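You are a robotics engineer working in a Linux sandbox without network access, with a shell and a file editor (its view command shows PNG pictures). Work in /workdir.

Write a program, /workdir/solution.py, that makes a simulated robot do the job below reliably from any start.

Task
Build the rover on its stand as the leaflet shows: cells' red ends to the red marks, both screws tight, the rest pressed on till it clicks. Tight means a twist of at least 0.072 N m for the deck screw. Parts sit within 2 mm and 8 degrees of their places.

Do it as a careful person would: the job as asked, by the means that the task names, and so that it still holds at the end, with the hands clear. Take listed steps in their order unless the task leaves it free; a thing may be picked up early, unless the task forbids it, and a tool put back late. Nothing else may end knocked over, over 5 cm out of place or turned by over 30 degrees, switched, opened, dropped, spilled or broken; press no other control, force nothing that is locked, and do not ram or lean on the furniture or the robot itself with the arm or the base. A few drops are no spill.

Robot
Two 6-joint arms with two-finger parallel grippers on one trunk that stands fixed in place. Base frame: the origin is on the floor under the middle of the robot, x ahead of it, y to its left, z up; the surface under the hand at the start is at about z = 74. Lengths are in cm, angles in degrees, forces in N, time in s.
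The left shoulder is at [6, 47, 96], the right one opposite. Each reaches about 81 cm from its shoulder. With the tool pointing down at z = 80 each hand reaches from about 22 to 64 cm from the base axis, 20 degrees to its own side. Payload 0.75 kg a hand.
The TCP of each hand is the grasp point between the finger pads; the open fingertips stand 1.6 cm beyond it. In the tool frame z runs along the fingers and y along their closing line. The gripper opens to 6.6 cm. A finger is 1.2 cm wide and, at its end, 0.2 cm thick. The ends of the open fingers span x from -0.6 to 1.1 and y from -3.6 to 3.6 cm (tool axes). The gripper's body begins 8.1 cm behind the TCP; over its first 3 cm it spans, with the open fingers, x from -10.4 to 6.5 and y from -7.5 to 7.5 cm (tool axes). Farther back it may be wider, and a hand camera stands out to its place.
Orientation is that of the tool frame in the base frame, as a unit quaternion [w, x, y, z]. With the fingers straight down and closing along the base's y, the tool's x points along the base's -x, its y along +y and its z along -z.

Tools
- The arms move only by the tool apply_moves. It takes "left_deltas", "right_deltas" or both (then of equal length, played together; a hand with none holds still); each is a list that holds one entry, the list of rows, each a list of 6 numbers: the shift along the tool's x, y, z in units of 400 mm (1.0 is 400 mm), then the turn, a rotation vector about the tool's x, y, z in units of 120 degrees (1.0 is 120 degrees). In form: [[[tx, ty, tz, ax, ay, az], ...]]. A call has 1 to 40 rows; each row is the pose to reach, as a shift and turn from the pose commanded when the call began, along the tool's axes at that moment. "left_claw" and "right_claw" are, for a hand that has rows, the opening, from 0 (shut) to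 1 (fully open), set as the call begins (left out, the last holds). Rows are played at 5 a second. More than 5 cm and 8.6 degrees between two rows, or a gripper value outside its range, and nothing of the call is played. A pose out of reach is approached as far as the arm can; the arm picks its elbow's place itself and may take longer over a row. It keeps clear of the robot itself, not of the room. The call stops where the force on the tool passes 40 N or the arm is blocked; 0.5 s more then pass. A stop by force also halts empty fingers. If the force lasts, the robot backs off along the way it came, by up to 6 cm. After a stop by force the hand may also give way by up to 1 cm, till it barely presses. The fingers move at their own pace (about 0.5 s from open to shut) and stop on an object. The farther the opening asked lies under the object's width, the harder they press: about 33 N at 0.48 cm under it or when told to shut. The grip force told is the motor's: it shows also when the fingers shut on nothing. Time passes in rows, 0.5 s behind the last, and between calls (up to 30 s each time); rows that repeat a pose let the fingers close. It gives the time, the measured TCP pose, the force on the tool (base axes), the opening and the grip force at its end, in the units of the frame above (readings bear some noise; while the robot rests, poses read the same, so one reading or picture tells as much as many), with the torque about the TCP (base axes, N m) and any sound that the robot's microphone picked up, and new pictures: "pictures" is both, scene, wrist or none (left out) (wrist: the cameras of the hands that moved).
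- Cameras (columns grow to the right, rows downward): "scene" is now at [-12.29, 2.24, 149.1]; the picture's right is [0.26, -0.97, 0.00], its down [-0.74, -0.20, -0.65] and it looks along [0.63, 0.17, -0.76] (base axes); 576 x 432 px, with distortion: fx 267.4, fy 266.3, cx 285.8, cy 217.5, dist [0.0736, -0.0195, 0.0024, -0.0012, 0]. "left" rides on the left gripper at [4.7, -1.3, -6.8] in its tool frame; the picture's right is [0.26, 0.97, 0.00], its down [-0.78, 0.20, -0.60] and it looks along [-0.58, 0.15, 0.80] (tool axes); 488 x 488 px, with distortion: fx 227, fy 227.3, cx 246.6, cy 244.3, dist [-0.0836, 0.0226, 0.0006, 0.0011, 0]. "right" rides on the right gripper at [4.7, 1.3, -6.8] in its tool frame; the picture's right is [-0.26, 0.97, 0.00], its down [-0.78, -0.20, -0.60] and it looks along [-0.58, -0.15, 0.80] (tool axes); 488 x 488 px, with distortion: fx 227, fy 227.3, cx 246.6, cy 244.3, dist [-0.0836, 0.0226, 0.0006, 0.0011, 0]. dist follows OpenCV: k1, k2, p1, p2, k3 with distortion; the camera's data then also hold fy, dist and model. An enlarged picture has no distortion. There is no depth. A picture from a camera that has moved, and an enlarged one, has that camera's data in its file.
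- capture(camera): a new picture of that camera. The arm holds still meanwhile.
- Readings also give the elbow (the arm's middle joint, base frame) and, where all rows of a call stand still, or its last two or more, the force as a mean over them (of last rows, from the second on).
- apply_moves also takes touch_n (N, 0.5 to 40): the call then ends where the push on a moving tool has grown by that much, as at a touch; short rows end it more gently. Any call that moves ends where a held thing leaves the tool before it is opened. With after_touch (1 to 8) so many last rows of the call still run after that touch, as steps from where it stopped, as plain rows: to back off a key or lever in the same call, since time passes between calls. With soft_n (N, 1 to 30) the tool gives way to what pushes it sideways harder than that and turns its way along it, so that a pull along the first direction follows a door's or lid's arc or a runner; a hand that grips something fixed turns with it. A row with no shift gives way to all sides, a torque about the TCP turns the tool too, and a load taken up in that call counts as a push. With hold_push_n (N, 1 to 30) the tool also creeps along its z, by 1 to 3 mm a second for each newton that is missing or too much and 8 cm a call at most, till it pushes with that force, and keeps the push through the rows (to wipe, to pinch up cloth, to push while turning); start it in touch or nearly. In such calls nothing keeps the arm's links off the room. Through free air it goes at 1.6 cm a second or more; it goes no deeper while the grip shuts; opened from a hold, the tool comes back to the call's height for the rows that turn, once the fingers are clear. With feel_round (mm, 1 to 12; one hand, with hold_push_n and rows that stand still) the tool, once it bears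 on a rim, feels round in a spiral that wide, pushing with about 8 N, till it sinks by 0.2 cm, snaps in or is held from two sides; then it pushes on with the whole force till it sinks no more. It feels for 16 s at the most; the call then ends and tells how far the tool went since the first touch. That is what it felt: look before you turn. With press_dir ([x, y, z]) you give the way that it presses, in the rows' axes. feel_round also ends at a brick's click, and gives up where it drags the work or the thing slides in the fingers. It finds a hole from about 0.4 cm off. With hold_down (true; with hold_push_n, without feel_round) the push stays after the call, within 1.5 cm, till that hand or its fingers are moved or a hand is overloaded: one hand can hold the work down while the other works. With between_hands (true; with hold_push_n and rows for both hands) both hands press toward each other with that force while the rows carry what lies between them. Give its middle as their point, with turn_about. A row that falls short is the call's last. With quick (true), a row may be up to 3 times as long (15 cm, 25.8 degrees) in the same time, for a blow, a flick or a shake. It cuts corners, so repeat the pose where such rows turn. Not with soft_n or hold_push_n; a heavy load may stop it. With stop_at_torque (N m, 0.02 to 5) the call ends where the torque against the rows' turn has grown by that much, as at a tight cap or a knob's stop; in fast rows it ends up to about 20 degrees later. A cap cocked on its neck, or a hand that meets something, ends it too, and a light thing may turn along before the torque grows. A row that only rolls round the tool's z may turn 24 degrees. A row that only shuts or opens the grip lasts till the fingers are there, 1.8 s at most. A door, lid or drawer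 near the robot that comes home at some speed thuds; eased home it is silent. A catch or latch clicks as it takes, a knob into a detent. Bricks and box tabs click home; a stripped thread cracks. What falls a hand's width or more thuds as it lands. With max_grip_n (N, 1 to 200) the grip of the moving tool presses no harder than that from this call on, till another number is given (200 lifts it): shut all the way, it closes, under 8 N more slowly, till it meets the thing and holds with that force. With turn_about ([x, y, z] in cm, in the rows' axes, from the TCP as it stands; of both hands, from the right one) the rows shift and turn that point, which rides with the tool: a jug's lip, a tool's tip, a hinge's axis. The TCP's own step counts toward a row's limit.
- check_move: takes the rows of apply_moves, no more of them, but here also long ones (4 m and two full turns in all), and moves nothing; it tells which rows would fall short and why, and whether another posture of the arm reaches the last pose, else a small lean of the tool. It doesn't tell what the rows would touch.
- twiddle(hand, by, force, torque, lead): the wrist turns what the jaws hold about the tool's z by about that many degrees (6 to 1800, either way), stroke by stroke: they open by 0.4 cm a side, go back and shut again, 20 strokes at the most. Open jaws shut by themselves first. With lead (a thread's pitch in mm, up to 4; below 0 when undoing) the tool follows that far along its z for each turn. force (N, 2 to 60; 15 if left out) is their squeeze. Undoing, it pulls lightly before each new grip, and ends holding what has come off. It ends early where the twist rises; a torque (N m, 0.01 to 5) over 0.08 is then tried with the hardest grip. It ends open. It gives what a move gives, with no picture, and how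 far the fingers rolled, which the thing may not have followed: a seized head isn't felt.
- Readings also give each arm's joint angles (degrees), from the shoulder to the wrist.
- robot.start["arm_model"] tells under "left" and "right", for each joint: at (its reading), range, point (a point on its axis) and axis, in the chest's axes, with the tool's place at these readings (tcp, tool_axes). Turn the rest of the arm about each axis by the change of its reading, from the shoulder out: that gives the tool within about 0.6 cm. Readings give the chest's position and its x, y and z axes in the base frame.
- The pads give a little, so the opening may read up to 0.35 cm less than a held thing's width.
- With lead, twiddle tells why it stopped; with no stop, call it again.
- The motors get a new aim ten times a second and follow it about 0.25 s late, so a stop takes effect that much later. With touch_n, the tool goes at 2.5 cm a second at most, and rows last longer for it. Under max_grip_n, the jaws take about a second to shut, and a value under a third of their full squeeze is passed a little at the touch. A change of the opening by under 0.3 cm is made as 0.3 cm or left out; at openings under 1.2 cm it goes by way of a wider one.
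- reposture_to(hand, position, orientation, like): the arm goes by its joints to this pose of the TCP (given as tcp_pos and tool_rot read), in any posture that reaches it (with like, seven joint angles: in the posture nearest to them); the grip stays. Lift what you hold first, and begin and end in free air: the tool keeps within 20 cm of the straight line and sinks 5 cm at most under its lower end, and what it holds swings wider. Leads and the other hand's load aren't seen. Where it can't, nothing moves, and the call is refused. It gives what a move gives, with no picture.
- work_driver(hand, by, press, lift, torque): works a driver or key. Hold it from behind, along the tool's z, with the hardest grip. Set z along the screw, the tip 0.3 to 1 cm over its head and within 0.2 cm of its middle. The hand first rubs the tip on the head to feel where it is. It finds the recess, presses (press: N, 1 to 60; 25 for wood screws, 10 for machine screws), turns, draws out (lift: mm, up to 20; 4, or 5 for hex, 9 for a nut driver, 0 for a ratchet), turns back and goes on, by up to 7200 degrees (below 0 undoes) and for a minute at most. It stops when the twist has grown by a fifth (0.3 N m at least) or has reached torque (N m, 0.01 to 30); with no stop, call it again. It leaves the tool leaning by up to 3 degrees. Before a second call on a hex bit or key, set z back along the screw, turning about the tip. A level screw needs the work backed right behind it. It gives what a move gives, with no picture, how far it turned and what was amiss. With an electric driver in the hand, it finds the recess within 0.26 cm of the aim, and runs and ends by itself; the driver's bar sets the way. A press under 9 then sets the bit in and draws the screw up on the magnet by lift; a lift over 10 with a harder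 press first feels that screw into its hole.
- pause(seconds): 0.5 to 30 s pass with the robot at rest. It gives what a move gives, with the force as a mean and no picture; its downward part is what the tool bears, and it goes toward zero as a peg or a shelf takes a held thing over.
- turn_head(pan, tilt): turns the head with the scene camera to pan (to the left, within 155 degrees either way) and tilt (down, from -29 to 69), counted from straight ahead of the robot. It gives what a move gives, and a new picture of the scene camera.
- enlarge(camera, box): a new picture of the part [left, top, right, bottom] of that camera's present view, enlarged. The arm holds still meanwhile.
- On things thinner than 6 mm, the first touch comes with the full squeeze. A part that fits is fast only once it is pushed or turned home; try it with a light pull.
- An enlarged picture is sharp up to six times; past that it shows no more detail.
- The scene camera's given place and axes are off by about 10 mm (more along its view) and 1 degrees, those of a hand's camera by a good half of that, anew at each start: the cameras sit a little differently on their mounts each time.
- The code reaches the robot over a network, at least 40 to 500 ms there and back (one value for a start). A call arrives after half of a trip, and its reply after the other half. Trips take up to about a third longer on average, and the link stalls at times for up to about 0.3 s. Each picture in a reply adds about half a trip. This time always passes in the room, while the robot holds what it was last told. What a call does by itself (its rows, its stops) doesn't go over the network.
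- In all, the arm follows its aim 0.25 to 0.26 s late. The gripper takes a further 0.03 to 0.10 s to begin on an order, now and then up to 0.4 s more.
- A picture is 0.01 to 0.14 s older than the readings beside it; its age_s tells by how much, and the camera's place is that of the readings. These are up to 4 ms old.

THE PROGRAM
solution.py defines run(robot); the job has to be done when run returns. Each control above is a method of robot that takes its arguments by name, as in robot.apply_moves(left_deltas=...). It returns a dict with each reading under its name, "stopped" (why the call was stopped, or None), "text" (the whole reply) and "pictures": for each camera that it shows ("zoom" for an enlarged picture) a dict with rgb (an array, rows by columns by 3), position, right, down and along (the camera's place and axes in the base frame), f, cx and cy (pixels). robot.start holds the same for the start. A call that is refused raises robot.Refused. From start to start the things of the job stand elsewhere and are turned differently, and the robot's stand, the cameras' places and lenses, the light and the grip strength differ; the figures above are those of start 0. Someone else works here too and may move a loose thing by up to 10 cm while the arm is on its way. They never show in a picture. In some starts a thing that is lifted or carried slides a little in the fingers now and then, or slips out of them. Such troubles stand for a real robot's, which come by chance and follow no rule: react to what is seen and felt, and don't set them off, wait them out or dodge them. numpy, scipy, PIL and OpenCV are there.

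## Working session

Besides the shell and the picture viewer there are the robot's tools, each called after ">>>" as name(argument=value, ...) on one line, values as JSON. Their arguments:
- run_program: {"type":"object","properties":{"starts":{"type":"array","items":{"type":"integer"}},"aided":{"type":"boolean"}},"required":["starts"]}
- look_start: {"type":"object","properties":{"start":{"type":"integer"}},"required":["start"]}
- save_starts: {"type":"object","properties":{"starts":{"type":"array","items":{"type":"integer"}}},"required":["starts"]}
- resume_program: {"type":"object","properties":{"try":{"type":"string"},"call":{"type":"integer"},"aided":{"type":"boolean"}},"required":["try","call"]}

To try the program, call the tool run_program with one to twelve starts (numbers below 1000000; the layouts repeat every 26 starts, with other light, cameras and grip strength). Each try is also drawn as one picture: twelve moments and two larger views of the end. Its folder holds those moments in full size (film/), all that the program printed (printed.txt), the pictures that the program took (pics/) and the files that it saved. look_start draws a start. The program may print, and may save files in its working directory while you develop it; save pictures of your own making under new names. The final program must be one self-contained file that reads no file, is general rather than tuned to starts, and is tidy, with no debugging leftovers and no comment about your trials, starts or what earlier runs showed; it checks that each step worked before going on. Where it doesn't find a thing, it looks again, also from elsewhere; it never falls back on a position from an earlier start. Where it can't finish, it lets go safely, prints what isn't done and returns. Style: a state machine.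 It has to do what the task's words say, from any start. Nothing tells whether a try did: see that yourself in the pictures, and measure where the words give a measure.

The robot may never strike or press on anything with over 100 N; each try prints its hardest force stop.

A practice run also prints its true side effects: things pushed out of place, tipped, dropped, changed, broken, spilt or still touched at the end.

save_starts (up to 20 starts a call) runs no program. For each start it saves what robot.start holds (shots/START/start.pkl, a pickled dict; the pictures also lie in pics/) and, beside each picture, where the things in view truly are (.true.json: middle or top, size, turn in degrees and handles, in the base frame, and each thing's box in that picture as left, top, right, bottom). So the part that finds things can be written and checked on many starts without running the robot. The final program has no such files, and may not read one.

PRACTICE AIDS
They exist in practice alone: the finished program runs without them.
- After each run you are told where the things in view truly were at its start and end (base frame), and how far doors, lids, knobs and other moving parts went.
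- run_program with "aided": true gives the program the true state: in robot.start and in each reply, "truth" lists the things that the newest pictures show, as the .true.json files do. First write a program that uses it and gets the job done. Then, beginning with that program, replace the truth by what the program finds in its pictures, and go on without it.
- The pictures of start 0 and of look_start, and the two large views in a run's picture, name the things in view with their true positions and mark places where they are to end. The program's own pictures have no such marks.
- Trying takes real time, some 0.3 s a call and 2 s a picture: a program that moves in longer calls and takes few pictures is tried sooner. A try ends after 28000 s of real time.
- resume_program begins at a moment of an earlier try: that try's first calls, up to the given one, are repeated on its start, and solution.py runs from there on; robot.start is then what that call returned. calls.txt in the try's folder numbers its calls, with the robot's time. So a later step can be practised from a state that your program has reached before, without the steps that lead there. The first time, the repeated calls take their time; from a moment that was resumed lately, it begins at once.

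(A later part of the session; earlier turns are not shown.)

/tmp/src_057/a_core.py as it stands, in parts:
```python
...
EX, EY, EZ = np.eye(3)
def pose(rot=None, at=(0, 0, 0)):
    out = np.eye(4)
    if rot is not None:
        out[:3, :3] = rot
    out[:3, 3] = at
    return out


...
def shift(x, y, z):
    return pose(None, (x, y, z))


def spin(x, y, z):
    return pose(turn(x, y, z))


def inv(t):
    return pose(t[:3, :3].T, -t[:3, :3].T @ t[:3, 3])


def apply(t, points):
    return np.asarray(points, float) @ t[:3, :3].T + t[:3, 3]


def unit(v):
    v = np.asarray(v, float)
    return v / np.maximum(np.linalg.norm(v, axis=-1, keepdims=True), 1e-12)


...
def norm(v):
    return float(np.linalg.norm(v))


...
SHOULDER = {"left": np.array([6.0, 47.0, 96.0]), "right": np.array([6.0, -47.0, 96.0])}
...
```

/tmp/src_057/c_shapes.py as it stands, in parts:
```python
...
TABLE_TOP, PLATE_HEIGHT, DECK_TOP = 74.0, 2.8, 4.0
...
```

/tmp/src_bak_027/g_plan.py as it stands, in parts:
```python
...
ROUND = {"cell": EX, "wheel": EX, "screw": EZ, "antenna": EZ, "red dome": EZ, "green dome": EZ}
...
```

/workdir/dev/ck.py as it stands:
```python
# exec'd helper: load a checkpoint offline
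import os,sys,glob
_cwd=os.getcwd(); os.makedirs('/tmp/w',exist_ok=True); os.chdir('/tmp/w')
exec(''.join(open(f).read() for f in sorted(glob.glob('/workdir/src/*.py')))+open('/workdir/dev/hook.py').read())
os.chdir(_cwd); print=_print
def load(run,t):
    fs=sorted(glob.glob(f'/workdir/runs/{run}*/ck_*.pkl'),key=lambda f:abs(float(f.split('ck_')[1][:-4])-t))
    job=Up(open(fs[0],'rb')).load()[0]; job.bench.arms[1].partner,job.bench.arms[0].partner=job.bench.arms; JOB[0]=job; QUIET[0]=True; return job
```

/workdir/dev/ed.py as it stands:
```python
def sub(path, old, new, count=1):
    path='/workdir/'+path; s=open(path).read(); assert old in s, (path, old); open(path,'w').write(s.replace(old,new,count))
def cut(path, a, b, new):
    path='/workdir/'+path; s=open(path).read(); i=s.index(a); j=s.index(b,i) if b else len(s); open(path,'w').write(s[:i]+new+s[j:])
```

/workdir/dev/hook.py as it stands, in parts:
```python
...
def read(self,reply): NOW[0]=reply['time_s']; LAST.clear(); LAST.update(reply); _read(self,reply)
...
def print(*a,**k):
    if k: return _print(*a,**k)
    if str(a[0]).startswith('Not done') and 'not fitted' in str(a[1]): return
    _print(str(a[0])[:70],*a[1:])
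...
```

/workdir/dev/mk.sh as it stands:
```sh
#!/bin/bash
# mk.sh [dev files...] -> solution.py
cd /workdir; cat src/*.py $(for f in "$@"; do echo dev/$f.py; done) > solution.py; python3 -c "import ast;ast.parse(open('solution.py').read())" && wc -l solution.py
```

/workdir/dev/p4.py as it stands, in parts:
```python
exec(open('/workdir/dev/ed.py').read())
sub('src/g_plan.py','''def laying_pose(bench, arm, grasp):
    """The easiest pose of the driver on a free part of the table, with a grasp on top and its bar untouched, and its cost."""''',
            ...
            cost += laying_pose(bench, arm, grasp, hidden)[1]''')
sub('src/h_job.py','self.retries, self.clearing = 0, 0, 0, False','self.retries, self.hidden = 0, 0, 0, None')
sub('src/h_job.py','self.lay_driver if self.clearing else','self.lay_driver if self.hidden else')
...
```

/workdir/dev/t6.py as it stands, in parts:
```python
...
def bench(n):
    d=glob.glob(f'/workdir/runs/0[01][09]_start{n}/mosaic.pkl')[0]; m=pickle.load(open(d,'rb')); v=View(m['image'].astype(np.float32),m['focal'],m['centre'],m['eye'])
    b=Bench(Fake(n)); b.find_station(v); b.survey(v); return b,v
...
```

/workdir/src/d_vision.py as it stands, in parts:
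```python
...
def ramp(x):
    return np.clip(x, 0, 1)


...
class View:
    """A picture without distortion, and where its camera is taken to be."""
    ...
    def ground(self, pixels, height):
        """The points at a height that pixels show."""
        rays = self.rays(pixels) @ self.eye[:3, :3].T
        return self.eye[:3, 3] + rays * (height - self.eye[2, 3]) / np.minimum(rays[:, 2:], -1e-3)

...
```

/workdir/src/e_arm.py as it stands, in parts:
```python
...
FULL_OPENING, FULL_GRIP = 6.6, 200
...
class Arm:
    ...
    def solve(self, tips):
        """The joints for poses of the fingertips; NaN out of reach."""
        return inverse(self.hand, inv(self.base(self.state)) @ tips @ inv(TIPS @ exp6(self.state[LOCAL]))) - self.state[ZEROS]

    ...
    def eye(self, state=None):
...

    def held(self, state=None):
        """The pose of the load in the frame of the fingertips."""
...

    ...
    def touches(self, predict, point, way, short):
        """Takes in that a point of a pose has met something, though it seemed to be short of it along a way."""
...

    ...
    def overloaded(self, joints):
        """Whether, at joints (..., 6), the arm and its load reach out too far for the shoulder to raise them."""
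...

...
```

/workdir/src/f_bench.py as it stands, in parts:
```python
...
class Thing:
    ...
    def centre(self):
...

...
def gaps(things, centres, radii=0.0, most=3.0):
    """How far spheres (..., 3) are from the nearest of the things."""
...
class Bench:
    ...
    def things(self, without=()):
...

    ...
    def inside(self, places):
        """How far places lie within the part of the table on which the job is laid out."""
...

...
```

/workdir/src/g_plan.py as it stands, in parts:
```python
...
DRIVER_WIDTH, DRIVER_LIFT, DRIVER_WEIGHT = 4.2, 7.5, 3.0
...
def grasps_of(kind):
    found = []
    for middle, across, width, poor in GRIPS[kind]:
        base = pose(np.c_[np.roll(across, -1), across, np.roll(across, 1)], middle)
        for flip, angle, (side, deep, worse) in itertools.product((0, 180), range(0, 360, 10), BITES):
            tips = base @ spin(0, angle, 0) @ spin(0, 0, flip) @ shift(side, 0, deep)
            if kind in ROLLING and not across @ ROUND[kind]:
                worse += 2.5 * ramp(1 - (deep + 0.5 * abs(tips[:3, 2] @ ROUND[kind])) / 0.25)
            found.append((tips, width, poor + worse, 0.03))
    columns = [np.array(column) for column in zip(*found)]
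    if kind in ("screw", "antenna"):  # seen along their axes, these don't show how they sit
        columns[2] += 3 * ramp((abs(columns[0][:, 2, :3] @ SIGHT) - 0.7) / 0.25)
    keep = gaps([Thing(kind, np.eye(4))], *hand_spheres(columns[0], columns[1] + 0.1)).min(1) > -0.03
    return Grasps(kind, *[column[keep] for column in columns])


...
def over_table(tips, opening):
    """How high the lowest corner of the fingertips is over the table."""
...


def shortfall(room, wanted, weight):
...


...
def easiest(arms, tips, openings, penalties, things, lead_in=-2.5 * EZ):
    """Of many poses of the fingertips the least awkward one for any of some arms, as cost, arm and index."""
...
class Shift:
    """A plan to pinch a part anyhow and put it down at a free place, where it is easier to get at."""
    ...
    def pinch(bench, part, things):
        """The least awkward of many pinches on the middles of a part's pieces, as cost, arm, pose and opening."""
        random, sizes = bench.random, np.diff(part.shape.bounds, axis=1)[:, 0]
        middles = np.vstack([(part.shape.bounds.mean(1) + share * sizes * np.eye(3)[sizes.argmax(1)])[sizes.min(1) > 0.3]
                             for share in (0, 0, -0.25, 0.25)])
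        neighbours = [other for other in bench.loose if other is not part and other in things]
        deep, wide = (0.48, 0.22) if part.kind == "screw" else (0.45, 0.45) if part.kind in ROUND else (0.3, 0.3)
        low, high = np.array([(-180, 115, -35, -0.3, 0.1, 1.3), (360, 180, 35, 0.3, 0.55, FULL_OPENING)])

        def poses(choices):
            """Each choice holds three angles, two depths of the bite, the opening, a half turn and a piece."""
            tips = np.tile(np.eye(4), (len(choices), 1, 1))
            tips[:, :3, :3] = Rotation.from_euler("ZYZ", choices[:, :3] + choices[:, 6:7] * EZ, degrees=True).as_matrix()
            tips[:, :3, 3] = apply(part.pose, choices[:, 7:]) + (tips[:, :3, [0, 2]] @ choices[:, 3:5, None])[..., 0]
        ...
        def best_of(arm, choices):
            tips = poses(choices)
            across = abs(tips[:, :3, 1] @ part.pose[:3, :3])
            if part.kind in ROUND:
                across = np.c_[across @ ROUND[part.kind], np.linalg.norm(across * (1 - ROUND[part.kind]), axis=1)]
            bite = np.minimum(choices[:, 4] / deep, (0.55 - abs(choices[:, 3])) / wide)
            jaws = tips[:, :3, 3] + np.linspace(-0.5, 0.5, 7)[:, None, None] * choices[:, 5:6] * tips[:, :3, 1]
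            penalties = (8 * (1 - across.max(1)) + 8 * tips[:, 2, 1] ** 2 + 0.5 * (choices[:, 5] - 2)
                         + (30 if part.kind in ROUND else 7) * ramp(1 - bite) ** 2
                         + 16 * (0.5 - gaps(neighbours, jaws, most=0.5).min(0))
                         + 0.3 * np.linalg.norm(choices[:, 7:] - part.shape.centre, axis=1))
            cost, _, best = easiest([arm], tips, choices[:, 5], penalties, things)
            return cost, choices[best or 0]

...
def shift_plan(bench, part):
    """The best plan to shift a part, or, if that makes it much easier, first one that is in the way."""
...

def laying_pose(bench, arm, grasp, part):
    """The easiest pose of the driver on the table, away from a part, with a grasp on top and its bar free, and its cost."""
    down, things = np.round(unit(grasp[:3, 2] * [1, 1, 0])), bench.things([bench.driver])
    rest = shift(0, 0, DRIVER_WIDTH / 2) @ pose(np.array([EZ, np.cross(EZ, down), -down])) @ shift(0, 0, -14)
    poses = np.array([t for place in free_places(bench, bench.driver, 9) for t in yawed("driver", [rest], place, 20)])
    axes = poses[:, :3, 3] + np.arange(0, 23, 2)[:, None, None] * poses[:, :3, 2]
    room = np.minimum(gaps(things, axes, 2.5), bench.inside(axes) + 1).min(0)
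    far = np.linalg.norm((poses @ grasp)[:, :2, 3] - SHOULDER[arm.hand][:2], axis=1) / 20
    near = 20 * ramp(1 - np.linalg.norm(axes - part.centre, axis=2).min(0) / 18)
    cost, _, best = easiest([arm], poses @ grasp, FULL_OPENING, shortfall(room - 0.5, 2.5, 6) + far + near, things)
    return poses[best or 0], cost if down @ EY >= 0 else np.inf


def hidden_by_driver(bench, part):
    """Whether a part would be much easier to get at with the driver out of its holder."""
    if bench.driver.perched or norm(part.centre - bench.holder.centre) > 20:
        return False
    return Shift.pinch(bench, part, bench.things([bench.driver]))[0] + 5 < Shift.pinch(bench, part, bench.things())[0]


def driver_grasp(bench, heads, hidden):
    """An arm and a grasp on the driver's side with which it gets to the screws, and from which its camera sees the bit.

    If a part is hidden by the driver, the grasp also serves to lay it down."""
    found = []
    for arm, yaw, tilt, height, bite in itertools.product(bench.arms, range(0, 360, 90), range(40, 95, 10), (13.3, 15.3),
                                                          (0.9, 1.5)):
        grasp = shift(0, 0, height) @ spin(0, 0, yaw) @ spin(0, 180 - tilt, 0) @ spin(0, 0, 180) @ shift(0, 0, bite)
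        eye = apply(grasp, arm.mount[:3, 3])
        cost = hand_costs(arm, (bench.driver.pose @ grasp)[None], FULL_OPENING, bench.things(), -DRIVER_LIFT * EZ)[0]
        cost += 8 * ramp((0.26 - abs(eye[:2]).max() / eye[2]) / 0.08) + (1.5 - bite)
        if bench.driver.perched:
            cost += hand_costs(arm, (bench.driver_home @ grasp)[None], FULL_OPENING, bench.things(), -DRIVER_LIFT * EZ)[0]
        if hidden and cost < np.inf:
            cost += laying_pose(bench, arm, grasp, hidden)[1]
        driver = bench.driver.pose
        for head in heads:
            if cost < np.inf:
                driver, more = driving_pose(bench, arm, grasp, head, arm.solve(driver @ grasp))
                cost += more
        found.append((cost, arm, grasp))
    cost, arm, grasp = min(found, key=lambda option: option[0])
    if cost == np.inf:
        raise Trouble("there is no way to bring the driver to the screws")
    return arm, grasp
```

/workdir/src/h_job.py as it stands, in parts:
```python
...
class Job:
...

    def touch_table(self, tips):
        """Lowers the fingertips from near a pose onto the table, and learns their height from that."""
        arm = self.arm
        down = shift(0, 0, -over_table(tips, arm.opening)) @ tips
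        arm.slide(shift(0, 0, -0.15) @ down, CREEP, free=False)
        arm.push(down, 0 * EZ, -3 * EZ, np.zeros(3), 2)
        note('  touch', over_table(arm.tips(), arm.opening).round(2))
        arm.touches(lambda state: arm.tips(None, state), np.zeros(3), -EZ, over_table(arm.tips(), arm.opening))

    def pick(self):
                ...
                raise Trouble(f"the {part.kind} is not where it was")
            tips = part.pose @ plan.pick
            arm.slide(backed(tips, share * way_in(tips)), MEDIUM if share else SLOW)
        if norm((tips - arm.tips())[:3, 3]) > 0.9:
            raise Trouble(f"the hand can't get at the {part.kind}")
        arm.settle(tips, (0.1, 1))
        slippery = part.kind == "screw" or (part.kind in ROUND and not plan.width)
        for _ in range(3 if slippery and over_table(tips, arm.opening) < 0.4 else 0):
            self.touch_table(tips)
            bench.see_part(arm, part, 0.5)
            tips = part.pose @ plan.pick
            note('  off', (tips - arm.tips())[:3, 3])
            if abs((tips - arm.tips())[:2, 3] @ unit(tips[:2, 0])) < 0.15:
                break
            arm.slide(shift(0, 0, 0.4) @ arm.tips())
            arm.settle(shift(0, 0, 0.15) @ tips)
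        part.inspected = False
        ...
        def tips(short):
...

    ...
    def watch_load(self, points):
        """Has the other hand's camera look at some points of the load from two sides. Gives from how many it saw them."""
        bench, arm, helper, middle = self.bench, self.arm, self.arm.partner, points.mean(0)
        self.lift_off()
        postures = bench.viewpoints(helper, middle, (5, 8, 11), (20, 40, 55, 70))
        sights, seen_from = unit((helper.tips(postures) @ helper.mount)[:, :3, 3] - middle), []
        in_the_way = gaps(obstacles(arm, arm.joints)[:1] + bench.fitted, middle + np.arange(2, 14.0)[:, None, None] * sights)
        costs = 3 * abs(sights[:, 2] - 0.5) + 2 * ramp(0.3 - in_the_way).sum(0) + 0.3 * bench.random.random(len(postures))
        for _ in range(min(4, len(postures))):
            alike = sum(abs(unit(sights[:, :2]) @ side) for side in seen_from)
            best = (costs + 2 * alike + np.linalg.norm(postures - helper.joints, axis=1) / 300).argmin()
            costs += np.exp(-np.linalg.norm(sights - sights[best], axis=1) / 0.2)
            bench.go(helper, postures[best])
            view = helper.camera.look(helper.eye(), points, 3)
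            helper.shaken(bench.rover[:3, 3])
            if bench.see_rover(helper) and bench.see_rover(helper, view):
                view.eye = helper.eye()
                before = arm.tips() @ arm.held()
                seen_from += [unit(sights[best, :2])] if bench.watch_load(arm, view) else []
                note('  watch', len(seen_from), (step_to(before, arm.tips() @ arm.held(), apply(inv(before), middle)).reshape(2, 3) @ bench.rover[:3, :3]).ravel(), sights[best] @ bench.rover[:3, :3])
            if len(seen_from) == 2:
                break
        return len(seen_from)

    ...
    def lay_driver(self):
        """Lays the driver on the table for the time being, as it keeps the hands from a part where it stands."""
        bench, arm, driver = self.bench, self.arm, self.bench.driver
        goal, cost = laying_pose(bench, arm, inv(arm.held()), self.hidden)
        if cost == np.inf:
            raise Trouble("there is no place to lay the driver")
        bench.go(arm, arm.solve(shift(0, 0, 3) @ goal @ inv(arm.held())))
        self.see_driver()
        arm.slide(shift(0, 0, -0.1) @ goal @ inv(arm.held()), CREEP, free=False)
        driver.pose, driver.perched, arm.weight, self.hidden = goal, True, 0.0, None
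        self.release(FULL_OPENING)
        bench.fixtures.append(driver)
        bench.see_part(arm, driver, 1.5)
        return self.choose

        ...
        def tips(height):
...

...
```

```bash
cd /workdir && cat > dev/t82.py <<'E'
exec(open('/workdir/dev/ck.py').read())
job=load('066_start76',148); b=job.bench
lf=[t for t in b.things() if t.kind=='leaflet'][0]
import pickle
ims=[]
for n,px in ((54,[(0,430),(499,400)]),(55,[(0,410),(499,352)]),(56,[(0,318),(470,222)]),(57,[(0,465),(499,235)])):
    d=pickle.load(open(f'/workdir/runs/066_start76/o/{n:04d}.pkl','rb'))
    im=cv2.imdecode(d['jpg'],1); v=View(im[...,::-1].astype(np.float32),d['focal'],d['centre'],d['eye'])
    g=v.ground(np.array(px)*im.shape[0]/500,TABLE_TOP)
    sc=apply(d['pose'],np.array([(0,0,0.2),(0,0,-1.2)])); gs=apply(d['guesses'][0],np.array([(0,0,0.2),(0,0,-1.2)]))
    L=inv(lf.pose)
    print(n,'edge',apply(L,g)[:,:2].round(2).tolist(),'screw',apply(L,sc).round(2).tolist(),'guess',apply(L,gs).round(2).tolist(),'eye',apply(L,d['eye'][:3,3]).round(1))
    t=d['others'][0][1]; print('   tips',apply(L,t[:3,3]).round(2), (L[:3,:3]@t[:3,:3]).round(2).tolist(), d['opening'], 'table z',apply(L,np.array([66.5,-7,74]))[2])
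E
python3 dev/t82.py
```

```text
54 edge [[14.55, 1.35], [8.2, 1.36]] screw [[13.25, -2.55, -0.32], [11.93, -2.15, -0.56]] guess [[13.43, -2.54, -0.5], [12.1, -2.17, -0.71]] eye [ 17.8 -12.1   5.5]
   tips [14.06 -3.45  3.19] [[0.29, -0.89, -0.36], [-0.61, -0.46, 0.65], [-0.74, 0.03, -0.67]] [6.6, 3.81] table z -0.9589828119342201
55 edge [[13.87, 2.61], [7.36, 2.64]] screw [[13.23, -2.52, -0.29], [11.92, -2.13, -0.58]] guess [[13.11, -2.29, -0.49], [11.79, -1.88, -0.7]] eye [ 16.8 -11.1   3.1]
   tips [13.19 -2.31  0.83] [[0.28, -0.89, -0.35], [-0.61, -0.45, 0.66], [-0.74, 0.03, -0.67]] [6.6, 3.81] table z -0.9589828119342201
56 edge [[13.74, 0.59], [9.86, -0.53]] screw [[13.27, -2.25, 0.05], [11.89, -2.06, -0.01]] guess [[13.04, -2.12, -0.49], [11.71, -1.73, -0.69]] eye [ 16.5 -10.4   1.8]
   tips [12.8  -1.63 -0.47] [[0.28, -0.89, -0.36], [-0.61, -0.46, 0.65], [-0.74, 0.03, -0.67]] [6.6, 3.78] table z -0.9589828119342201
57 edge [[17.27, 0.9], [7.35, 0.93]] screw [[13.48, -0.07, -0.66], [12.29, -0.76, -0.91]] guess [[13.04, -2.12, -0.49], [11.71, -1.73, -0.69]] eye [ 18.3 -16.   11.1]
   tips [16.15 -7.42  7.01] [[-0.06, -0.93, -0.37], [-0.82, -0.16, 0.55], [-0.57, 0.34, -0.75]] [6.6, 0.0] table z -0.9589828119342201
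```

```bash
cd /workdir && grep -n "^class Shape" -A48 src/b_geom.py; grep -n "^def yawed" -A8 src/*.py; grep -n "^def laid" -A14 src/*.py; grep -n "^def screw_solids" -A6 src/c_shapes.py; grep -n "^ROUND" -A3 src/*.py
```

```text
67:class Shape:
68-    """A rigid thing of convex solids, with its faces and edges."""
69-
70-    def __init__(self, solids):
71-        self.points = np.vstack([s[0] for s in solids])
72-        self.starts = np.cumsum([0] + [len(s[0]) for s in solids])[:-1]
73-        self.colours = np.array([COLOURS.index(s[1]) for s in solids])
74-        self.bounds = np.array([(s[0].min(0), s[0].max(0)) for s in solids])
75-        self.low, self.high = self.points.min(0), self.points.max(0)
76-        self.centre, self.radius = (self.low + self.high) / 2, norm(self.high - self.low) / 2
77-        self.planes, ends, normals, sharp = [], [], [], []
78-        for start, (points, _, crease) in zip(self.starts, solids):
79-            hull = ConvexHull(points)
80-            self.planes.append(np.unique(hull.equations.round(6) + 0.0, axis=0))
81-            face, corner = np.nonzero(hull.neighbors > np.arange(len(hull.neighbors))[:, None])
82-            pair = hull.equations[np.c_[face, hull.neighbors[face, corner]], :3]
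83-            cos = (pair[:, 0] * pair[:, 1]).sum(1)
84-            real = cos < 0.9999
85-            ends.append(start + hull.simplices[face[:, None], (corner[:, None] + [1, 2]) % 3][real])
86-            normals.append(pair[real])
87-            sharp.append(cos[real] < np.cos(np.radians(crease)))
88-        self.ends, self.normals, self.sharp = np.vstack(ends), np.vstack(normals), np.concatenate(sharp)
89-
90-    @functools.cached_property
91-    def hull(self):
92-        """A few dozen points that are spread over the shape's edges."""
93-        a, b = self.points[self.ends[:, 0]], self.points[self.ends[:, 1]]
94-        points = np.vstack([a + (b - a) * share for share in np.linspace(0, 1, 9)])
95-        chosen, far = [], np.linalg.norm(points - self.centre, axis=1)
96-        for _ in range(48):
97-            chosen.append(points[far.argmax()])
98-            far = np.minimum(far, np.linalg.norm(points - chosen[-1], axis=1))
99-        return np.array(chosen)
100-
101-    @functools.cached_property
102-    def field(self):
103-        """The signed distance on a grid round the shape: its origin, its pitch and its values."""
104-        pitch = np.maximum((self.high - self.low) / 130, 0.1)
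105-        origin, reach = self.low - 0.8, 3.0 if self.radius < 10 else 8.0
106-        values = np.full(np.ceil((self.high - self.low + 1.6) / pitch).astype(int) + 1, reach, np.float32)
107-        for (low, high), planes in zip(self.bounds, self.planes):
108-            first = np.maximum((low - reach - origin) / pitch, 0).astype(int)
109-            last = np.minimum((high + reach - origin) / pitch + 2, values.shape).astype(int)
110-            axes = np.ix_(*[np.float32(origin[k] + pitch[k] * np.arange(first[k], last[k])) for k in range(3)])
111-            out = np.sqrt(sum(np.maximum(np.maximum(np.float32(low[k]) - a, a - np.float32(high[k])), 0) ** 2
112-                              for k, a in enumerate(axes)))
113-            out[out == 0] = -reach
114-            for a, b, c, d in planes.astype(np.float32):
115-                np.maximum(out, a * axes[0] + b * axes[1] + d + c * axes[2], out=out)
src/d_vision.py:394:def yawed(kind, rests, place, step):
src/d_vision.py-395-    """Resting poses at a place on the table, turned all round."""
src/d_vision.py-396-    return [shift(place[0], place[1], TABLE_TOP) @ spin(0, 0, yaw) @ rest for rest in rests
src/d_vision.py-397-            for yaw in range(0, 1 if upright(kind, rest) else 360, step)]
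src/d_vision.py-398-
src/d_vision.py-399-
src/d_vision.py-400-def patch_size(shape):
src/d_vision.py-401-    return np.sqrt(np.prod(np.sort(shape.high - shape.low)[1:])) * 0.75
src/d_vision.py-402-
src/c_shapes.py:206:def laid(kind, t):
src/c_shapes.py-207-    """The pose nearest to a given one in which a part rests on the table."""
src/c_shapes.py-208-    middle = SHAPES[kind].centre
src/c_shapes.py-209-    x, y, z = apply(t, middle)
src/c_shapes.py-210-    rest = min(RESTS[kind], key=lambda r: angle_between(r[2, :3], t[2, :3]) + abs(apply(r, middle)[2] + TABLE_TOP - z))
src/c_shapes.py-211-    m = t[:3, :3] @ rest[:3, :3].T
src/c_shapes.py-212-    return shift(x, y, TABLE_TOP) @ spin(0, 0, np.degrees(np.arctan2(m[1, 0] - m[0, 1], m[0, 0] + m[1, 1]))) @ rest
70:def screw_solids(colour):
71-    return (lathe([(0.45, 0), (0.45, 0.28), (0.42, 0.365), (0.36, 0.42)], colour, sides=16)
72-            + lathe([(0.16, -1.29), (0.245, -1.19), (0.245, 0)], colour, sides=12))
73-
74-
75-def controller_solids():
76-    return (box((-1.9, 1.9), (-2.8, 2.8), (0, 1.0), "black") + box((-1.87, 1.87), (-2.77, 2.77), (1.0, 1.04), "navy")
src/c_shapes.py:195:ROUND = {"cell": EX, "wheel": EX, "screw": EZ, "antenna": EZ, "red dome": EZ, "green dome": EZ}  # about these axes
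src/c_shapes.py-196-KIT = {"deck": 1, "wheel": 2, "motor": 2, "cell": 2, "controller": 1, "sonar": 1, "shield": 1, "clip": 2, "red dome": 1,
src/c_shapes.py-197-       "green dome": 1, "bumper": 1, "antenna": 1, "screw": 2}
src/c_shapes.py-198-
```

```bash
cd /workdir && cat > /tmp/p1.py <<'E'
exec(open('/workdir/dev/ed.py').read())
cut('src/g_plan.py','def laying_pose(','def hidden_by_driver','''def berths(bench, part):
    """Poses in which the driver can lie on the table, with its x down, and how poor each is; it should be away from a part."""
    turns = np.array([spin(0, 0, yaw) @ spin(0, 90, 0) @ shift(0, 0, -15) for yaw in range(0, 360, 10)])
    poses = np.concatenate([shift(x, y, TABLE_TOP + DRIVER_WIDTH / 2) @ turns for x in range(26, 56, 2) for y in range(-40, 41, 2)])
    along = np.arange(0, 21, 2)[:, None]
    axes = poses[:, :3, 3] + along[..., None] * poses[:, :3, 2]
    room = np.minimum(gaps(bench.things([bench.driver]), axes, np.where(along > 8, 2.5, 1)).min(0), bench.inside(axes[5:]).min(0) + 2)
    costs = shortfall(room - 0.5, 2.5, 6) + 20 * ramp(1 - np.linalg.norm(axes - part.centre, axis=2).min(0) / 18)
    return poses[costs < np.inf], costs[costs < np.inf]


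def laying_pose(bench, arm, grasp, poses, penalties):
    """The easiest of some berths for the driver, rolled so that a grasp is on top and the bar free, and its cost."""
    roll = 90 * round(np.degrees(np.arctan2(grasp[1, 2], grasp[0, 2])) / 90)
    if roll == -90 or not len(poses):
        return None, np.inf
    poses = poses @ spin(0, 0, -roll)
    far = np.linalg.norm((poses @ grasp)[:, :2, 3] - SHOULDER[arm.hand][:2], axis=1) / 20
    cost, _, best = easiest([arm], poses @ grasp, FULL_OPENING, penalties + far, bench.things([bench.driver]))
    return poses[best or 0], cost


''')
sub('src/g_plan.py','''    found = []
    for arm, yaw, tilt, height, bite in''','''    found, places = [], hidden and berths(bench, hidden)
    for arm, yaw, tilt, height, bite in''')
sub('src/g_plan.py','laying_pose(bench, arm, grasp, hidden)[1]','laying_pose(bench, arm, grasp, *places)[1]')
sub('src/h_job.py','laying_pose(bench, arm, inv(arm.held()), self.hidden)','laying_pose(bench, arm, inv(arm.held()), *berths(bench, self.hidden))')
sub('src/g_plan.py','''                             for share in (0, 0, -0.25, 0.25)])
''','''                             for share in (0, 0, -0.25, 0.25)])[:1 if part.kind == "screw" else None]
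''')
sub('src/g_plan.py','''                across = np.c_[across @ ROUND[part.kind], np.linalg.norm(across * (1 - ROUND[part.kind]), axis=1)]
''','''                across = np.c_[across @ ROUND[part.kind] * (part.shape.radius < 2.5),
                               np.linalg.norm(across * (1 - ROUND[part.kind]), axis=1)]
''')
sub('src/g_plan.py','''            penalties = (8 * (1 - across.max(1))''','''            sights = part.centre + np.arange(2, 9.0)[:, None, None] * unit((tips @ arm.mount)[:, :3, 3] - part.centre)
            penalties = (8 * (1 - across.max(1))''')
sub('src/g_plan.py','''                         + 16 * (0.5 - gaps(neighbours, jaws, most=0.5).min(0))
''','''                         + 16 * (0.5 - gaps(neighbours, jaws, most=0.5).min(0))
                         + 8 * np.minimum(0.7 - gaps(neighbours, sights, most=0.7).min(0), 0.7)
''')
sub('src/h_job.py','''    def touch_table(self, tips):
        """Lowers the fingertips from near a pose onto the table, and learns their height from that."""
        arm = self.arm
''','''    def touch_table(self, tips, part):
        """Lowers the fingertips from near a pose onto the table, and learns their height from that.

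        With that height changes the place at which the line of sight to a part meets the table."""
        arm, sight = self.arm, part.centre - self.arm.eye()[:3, 3]
''')
sub('src/h_job.py','''        arm.touches(lambda state: arm.tips(None, state), np.zeros(3), -EZ, over_table(arm.tips(), arm.opening))
''','''        before = arm.tips()
        arm.touches(lambda state: arm.tips(None, state), np.zeros(3), -EZ, over_table(before, arm.opening))
        change = (arm.tips() - before)[:3, 3]
        part.pose = shift(*change - sight * change[2] / min(sight[2], -0.2 * norm(sight))) @ part.pose
''')
sub('src/h_job.py','self.touch_table(tips)','self.touch_table(tips, part)')
E
python3 /tmp/p1.py && cat > dev/t83.py <<'E'
exec(open('/workdir/dev/ck.py').read())
job=load('066_start69',1328); b=job.bench
t0=time.time(); arm,grasp=driver_grasp(b,[s.pose[:3,3] for s in job.slack_screws],job.hidden); print(time.time()-t0)
P=berths(b,job.hidden); g,c=laying_pose(b,arm,grasp,*P); print(len(P[0]),c,g.round(2),(g@grasp).round(2), grasp.round(2), arm.solve(g@grasp), arm.overloaded(arm.solve(g@grasp)))
job=load('066_start76',148); b=job.bench
s=[p for p in b.loose if p.kind=='screw' and p.centre[0]>60][0]
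t0=time.time(); r=Shift.pinch(b,s,b.things()); print(r[0],r[3],apply(inv(r[2]),apply(s.pose,np.array([0,0,0.2]))),over_table(r[2],r[3]),r[2][:3,:3].round(2),time.time()-t0)
p=shift_plan(b,s); print(p.part.kind,p.cost,p.part.centre)
r=Shift.pinch(b,s,b.things([p.part])); print(r[0],r[3],apply(inv(r[2]),apply(s.pose,np.array([0,0,0.2]))),over_table(r[2],r[3]),r[2][:3,:3].round(2),time.time()-t0)
E
python3 dev/t83.py
```

```text
3.8980162143707275
736 4.995104279640528 [[-0.87  0.    0.5  26.5 ]
 [-0.5  -0.   -0.87 18.99]
 [-0.   -1.    0.   76.1 ]
 [ 0.    0.    0.    1.  ]] [[ 0.47 -0.87 -0.17 34.  ]
 [-0.81 -0.5   0.3   6.01]
 [-0.34 -0.   -0.94 75.25]
 [ 0.    0.    0.    1.  ]] [[-0.    1.    0.    0.  ]
 [ 0.34 -0.    0.94  0.85]
 [ 0.94  0.   -0.34 14.99]
 [ 0.    0.    0.    1.  ]] [ 54.09  59.15  51.97  17.98  62.17 -75.1 ] False
21.322127454095 2.340012326914601 [ 0.3   0.01 -0.42] 0.01791412514212709 [[-0.62 -0.53  0.57]
 [-0.39  0.85  0.37]
 [-0.68  0.01 -0.73]] 1.8210136890411377
cell 5.307703539448307 [61.56 -7.59 74.92]
15.475088240556747 2.9225657735926625 [ 0.3   0.01 -0.44] 0.021606392042855305 [[-0.62 -0.41  0.67]
 [-0.28  0.91  0.3 ]
 [-0.73 -0.   -0.68]] 9.754440784454346
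```

```bash
cd /workdir && dev/mk.sh hook && python3 -c "import ast;ast.parse(open('solution.py').read())"
```

```text
3218 solution.py
```

>>> run_program(starts=[95,102,56,64,66,68,70,74])

```text
start 95: the program ran to its end; ended at 3105 s after 1134 calls; force stops 0; side effects: none; picture: runs/067_start95/film.png
truly, at the start (base frame, cm): gear motor middle [49.2, 24.3, 75.1], turned 144.0 degrees; gear motor middle [45.6, 1.9, 75.1], turned 177.0 degrees; battery cell middle [56.7, 49.3, 74.9], turned -68.0 degrees; battery cell middle [40.5, 37.2, 75.3], turned -105.0 degrees; rover deck middle [46.2, -8.2, 76.0], turned -86.0 degrees; motor clip middle [35.7, 49.8, 74.6], turned 58.0 degrees; motor clip middle [64.3, 17.0, 74.6], turned 96.0 degrees; front bumper middle [51.4, 40.2, 74.8], turned -90.0 degrees; deck screw middle [63.2, -14.9, 74.3], turned 86.0 degrees; deck screw middle [31.9, -17.9, 74.4], turned 8.0 degrees; rover controller middle [49.3, 50.0, 74.8], turned -90.0 degrees; motor shield middle [71.5, 41.8, 74.9], turned 1.0 degrees; sonar sensor middle [63.2, 37.4, 74.7], turned -112.0 degrees; lamp dome middle [32.9, -6.8, 74.6], turned -100.0 degrees; rover antenna middle [35.4, 20.6, 74.8], turned 143.0 degrees; rover wheel middle [60.7, 24.0, 77.0], turned 174.0 degrees
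truly, at the end (base frame, cm): gear motor middle [51.4, 18.3, 77.9], turned 179.0 degrees; gear motor middle [51.3, 9.6, 77.9], turned 179.0 degrees; battery cell middle [46.3, 14.0, 77.7], turned 89.0 degrees; battery cell middle [43.3, 14.0, 77.7], turned -91.0 degrees; rover deck middle [47.6, 13.9, 80.8], turned -91.0 degrees; motor clip middle [49.5, 10.3, 78.2], turned 89.0 degrees; motor clip middle [49.6, 17.5, 78.2], turned 89.0 degrees; front bumper middle [40.5, 14.0, 77.6], turned -91.0 degrees; deck screw middle [54.0, 12.8, 80.3], turned 164.0 degrees; deck screw middle [41.2, 15.8, 80.4], turned -69.0 degrees; rover controller middle [48.2, 13.9, 81.6], turned -91.0 degrees; motor shield middle [47.9, 13.9, 82.7], turned -90.0 degrees; sonar sensor middle [42.3, 14.0, 82.4], turned -91.0 degrees; lamp dome middle [44.3, 16.0, 81.8], turned 94.0 degrees; lamp dome middle [44.2, 12.0, 81.8], turned -74.0 degrees; rover antenna middle [52.4, 13.9, 83.8], turned 79.0 degrees

start 102: the simulator could not run this start; take another

start 56: the program ran to its end; ended at 3608 s after 1517 calls; force stops 0; side effects: none; picture: runs/067_start56/film.png
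truly, at the start (base frame, cm): gear motor middle [40.6, 26.4, 75.1], turned -176.0 degrees; gear motor middle [47.2, 1.3, 75.1], turned -165.0 degrees; battery cell middle [33.9, 38.2, 74.9], turned -11.0 degrees; battery cell middle [33.1, 30.6, 74.9], turned -103.0 degrees; rover deck middle [45.8, -7.6, 76.0], turned -82.0 degrees; motor clip middle [53.8, 25.3, 74.6], turned 168.0 degrees; motor clip middle [35.5, 12.5, 74.6], turned -74.0 degrees; front bumper middle [59.8, 49.2, 74.8], turned 137.0 degrees; deck screw middle [35.2, -21.3, 74.4], turned 2.0 degrees; deck screw middle [59.3, -9.2, 74.3], turned -61.0 degrees; rover controller middle [33.5, 46.2, 74.8], turned 1.0 degrees; motor shield middle [64.9, 32.6, 74.9], turned 72.0 degrees; sonar sensor middle [61.7, 24.9, 74.7], turned 97.0 degrees; lamp dome middle [61.9, -2.1, 74.6], turned 1.0 degrees; rover antenna middle [34.9, 21.1, 74.8], turned -156.0 degrees; rover wheel middle [53.3, 31.9, 77.0], turned 171.0 degrees
truly, at the end (base frame, cm): gear motor middle [51.3, 18.3, 77.9], turned -179.0 degrees; gear motor middle [51.4, 9.7, 77.9], turned -179.0 degrees; battery cell middle [43.2, 13.9, 77.7], turned -89.0 degrees; battery cell middle [46.3, 14.0, 77.7], turned 91.0 degrees; rover deck middle [47.7, 14.0, 80.8], turned -89.0 degrees; motor clip middle [49.5, 17.6, 78.2], turned 91.0 degrees; motor clip middle [49.6, 10.4, 78.2], turned 90.0 degrees; front bumper middle [40.5, 13.9, 77.6], turned -89.0 degrees; rover controller middle [48.3, 14.0, 81.6], turned -89.0 degrees; motor shield middle [48.0, 14.0, 82.7], turned -89.0 degrees; sonar sensor middle [42.4, 13.9, 82.4], turned -89.0 degrees; rover antenna middle [52.5, 14.1, 83.8], turned 70.0 degrees; rover wheel middle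 [53.5, 7.8, 77.8], turned -6.0 degrees; rover wheel middle [66.8, 0.6, 75.9], turned 157.0 degrees; cell holder middle [43.3, 37.0, 74.4], turned -90.0 degrees; electric cross screwdriver middle [49.6, -19.5, 89.9], turned -78.0 degrees
pick: the grip on the wheel is 0.0 cm wide, which doesn't fit
pick: the wheel is not where it was
pick: the left arm did not get where it was sent
pick: the left arm did not get where it was sent
insert: the rover sits askew on its stand
reseat: the rover sits askew on its stand
pick: the grip on the deck is 0.0 cm wide, which doesn't fit
pick: the right arm was stopped: stopped in row 4 (right hand): the he
pick: the right arm was stopped: stopped in row 3 (right hand): the he
pick: the screw is not where it was
pick: the screw is not where it was
pick: the green dome is not where it was
choose: there is no way to bring the wheel to its place
pick: the left arm was stopped: stopped in row 6 (left hand): the held
choose: there is no way to bring the wheel to its place
choose: there is no way to bring the wheel to its place
choose: there is no way to bring the wheel to its place
hunt: the wheel is nowhere to be seen
choose: there is no way to bring the wheel to its place
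choose: there is no way to bring the wheel to its place
choose: there is no way to bring the wheel to its place
choose: there is no way to bring the wheel to its place

start 64: the simulator could not run this start; take another

start 66: the simulator could not run this start; take another

start 68: the program did not end by itself; ended at 385 s after 170 calls; force stops 0; side effects: none; picture: runs/067_start68/film.png
truly, at the start (base frame, cm): gear motor middle [40.2, 24.3, 75.1], turned -149.0 degrees; gear motor middle [29.8, 8.9, 75.1], turned 172.0 degrees; battery cell middle [29.2, 42.5, 74.9], turned 74.0 degrees; battery cell middle [56.4, 21.7, 74.9], turned 130.0 degrees; rover deck middle [37.7, -15.5, 76.0], turned -177.0 degrees; motor clip middle [28.9, 30.6, 74.6], turned 67.0 degrees; motor clip middle [30.6, 22.0, 74.6], turned -162.0 degrees; front bumper middle [49.7, 43.8, 74.8], turned -120.0 degrees; deck screw middle [29.9, 1.6, 74.4], turned -142.0 degrees; deck screw middle [37.2, 2.6, 74.4], turned -144.0 degrees; rover controller middle [37.7, 47.5, 74.8], turned -26.0 degrees; motor shield middle [69.1, 40.0, 74.9], turned -150.0 degrees; sonar sensor middle [58.6, 34.0, 74.7], turned 11.0 degrees; lamp dome middle [31.5, -4.6, 74.6], turned -121.0 degrees; lamp dome middle [66.3, -16.2, 74.6], turned 71.0 degrees; rover antenna middle [59.4, 47.4, 74.8], turned -135.0 degrees
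truly, at the end (base frame, cm): gear motor middle [46.3, 18.2, 77.9], turned -180.0 degrees; gear motor middle [46.3, 9.7, 77.9], turned 180.0 degrees; battery cell middle [29.2, 42.5, 74.9], turned 74.0 degrees; battery cell middle [56.4, 21.7, 74.9], turned 130.0 degrees; rover deck middle [37.7, -15.5, 76.0], turned -177.0 degrees; motor clip middle [28.9, 30.6, 74.6], turned 67.0 degrees; motor clip middle [30.6, 22.0, 74.6], turned -162.0 degrees; front bumper middle [49.7, 43.8, 74.8], turned -120.0 degrees; deck screw middle [37.2, 2.6, 74.4], turned -144.0 degrees; rover controller middle [37.7, 47.5, 74.8], turned -26.0 degrees; motor shield middle [69.1, 40.0, 74.9], turned -150.0 degrees; sonar sensor middle [58.6, 34.0, 74.7], turned 11.0 degrees; lamp dome middle [31.5, -4.6, 74.6], turned -121.0 degrees; rover antenna middle [59.4, 47.4, 74.8], turned -135.0 degrees; rover wheel middle [48.6, 30.1, 77.0], turned 165.0 degrees; rover wheel middle [55.1, 7.2, 77.0], turned -178.0 degrees

start 70: the program ran to its end; ended at 3748 s after 1544 calls; force stops 1, the hardest at 40 N; side effects: rover wheel1 on the floor; picture: runs/067_start70/film.png
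truly, at the start (base frame, cm): gear motor middle [37.5, 32.4, 75.1], turned -172.0 degrees; gear motor middle [33.9, 5.4, 75.1], turned -152.0 degrees; battery cell middle [30.4, 29.3, 74.9], turned 70.0 degrees; battery cell middle [48.0, 46.3, 74.9], turned 166.0 degrees; rover deck middle [44.4, -2.8, 76.0], turned 89.0 degrees; motor clip middle [28.2, 37.4, 74.6], turned -173.0 degrees; motor clip middle [57.2, -2.0, 74.6], turned -107.0 degrees; front bumper middle [48.3, 54.5, 74.8], turned 10.0 degrees; deck screw middle [42.0, -15.8, 74.4], turned 164.0 degrees; deck screw middle [44.2, 6.0, 74.4], turned -123.0 degrees; rover controller middle [36.4, 52.0, 74.8], turned 162.0 degrees; motor shield middle [58.1, 49.1, 74.9], turned 77.0 degrees; sonar sensor middle [54.4, 28.3, 74.7], turned 174.0 degrees; lamp dome middle [44.6, 10.9, 74.6], turned -74.0 degrees; rover antenna middle [46.7, 37.6, 74.8], turned 124.0 degrees; rover wheel middle [46.4, 29.2, 77.0], turned -168.0 degrees
truly, at the end (base frame, cm): gear motor middle [46.3, 23.2, 77.9], turned 180.0 degrees; gear motor middle [46.3, 14.6, 77.9], turned 180.0 degrees; battery cell middle [41.4, 19.0, 77.7], turned 90.0 degrees; battery cell middle [38.2, 18.9, 77.7], turned -90.0 degrees; rover deck middle [42.7, 18.9, 80.8], turned -90.0 degrees; motor clip middle [44.6, 15.3, 78.2], turned 89.0 degrees; motor clip middle [44.6, 22.5, 78.2], turned 90.0 degrees; front bumper middle [35.5, 18.9, 77.6], turned -90.0 degrees; deck screw middle [36.2, 20.7, 80.3], turned 76.0 degrees; rover controller middle [43.3, 18.9, 81.6], turned -90.0 degrees; motor shield middle [43.0, 18.9, 82.7], turned -90.0 degrees; sonar sensor middle [37.4, 18.9, 82.4], turned -90.0 degrees; lamp dome middle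 [39.3, 20.9, 81.8], turned 62.0 degrees; lamp dome middle [39.3, 16.9, 81.8], turned -135.0 degrees; rover antenna middle [47.5, 18.9, 83.8], turned 37.0 degrees; rover wheel middle [48.3, 12.7, 77.8], turned 0.0 degrees
pick: the grip on the clip is 0.0 cm wide, which doesn't fit
insert: the right arm was stopped: stopped in row 5 (right hand): the 
pick: the clip is not where it was
drive: something blocks the right arm
drive: the rover sits askew on its stand
pick: the wheel is not where it was
insert: the wheel does not go into its place
set_down: the left arm was stopped: stopped in row 11 (left hand): the
pick: the wheel is not where it was
pick: the wheel is not where it was
pick: the wheel is not where it was
pick: the wheel is not where it was
pick: the wheel is not where it was
pick: the wheel is not where it was
hunt: the wheel is nowhere to be seen
pick: the wheel is not where it was

start 74: the program ran to its end; ended at 2781 s after 1036 calls; force stops 0; side effects: none; picture: runs/067_start74/film.png
truly, at the start (base frame, cm): gear motor middle [29.9, -4.8, 75.1], turned -174.0 degrees; gear motor middle [34.5, -28.0, 75.1], turned 177.0 degrees; battery cell middle [29.2, 10.8, 74.9], turned -75.0 degrees; battery cell middle [53.8, 12.0, 74.9], turned 180.0 degrees; rover deck middle [51.8, -32.8, 75.6], turned -65.0 degrees; motor clip middle [55.7, 26.5, 74.6], turned 41.0 degrees; motor clip middle [54.9, -10.5, 74.6], turned 24.0 degrees; front bumper middle [46.7, 12.8, 74.8], turned -89.0 degrees; deck screw middle [59.8, -14.1, 74.3], turned -29.0 degrees; deck screw middle [30.1, -16.8, 74.4], turned -138.0 degrees; rover controller middle [40.3, 26.2, 74.8], turned 34.0 degrees; motor shield middle [61.6, 14.8, 74.9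], turned -108.0 degrees; sonar sensor middle [48.5, 27.1, 74.7], turned -23.0 degrees; lamp dome middle [30.3, -12.8, 74.6], turned -133.0 degrees; lamp dome middle [63.7, -40.8, 74.6], turned -101.0 degrees; rover antenna middle [39.2, 19.1, 74.8], turned -46.0 degrees
truly, at the end (base frame, cm): gear motor middle [46.4, -6.7, 77.9], turned 180.0 degrees; gear motor middle [46.4, -15.4, 77.9], turned 180.0 degrees; battery cell middle [41.5, -11.0, 77.7], turned 89.0 degrees; battery cell middle [38.3, -11.0, 77.7], turned -90.0 degrees; rover deck middle [42.8, -11.1, 80.8], turned -90.0 degrees; motor clip middle [44.6, -14.7, 78.2], turned 89.0 degrees; motor clip middle [44.7, -7.5, 78.2], turned 90.0 degrees; front bumper middle [35.6, -11.0, 77.6], turned -90.0 degrees; deck screw middle [49.1, -12.2, 80.3], turned -15.0 degrees; deck screw middle [36.3, -9.2, 80.4], turned 148.0 degrees; rover controller middle [43.4, -11.1, 81.6], turned -90.0 degrees; motor shield middle [43.1, -11.1, 82.7], turned -90.0 degrees; sonar sensor middle [37.5, -11.0, 82.4], turned -90.0 degrees; lamp dome middle [39.4, -9.0, 81.8], turned 30.0 degrees; lamp dome middle [39.3, -13.0, 81.8], turned -84.0 degrees; rover antenna middle [47.6, -11.1, 83.8], turned 97.0 degrees
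```

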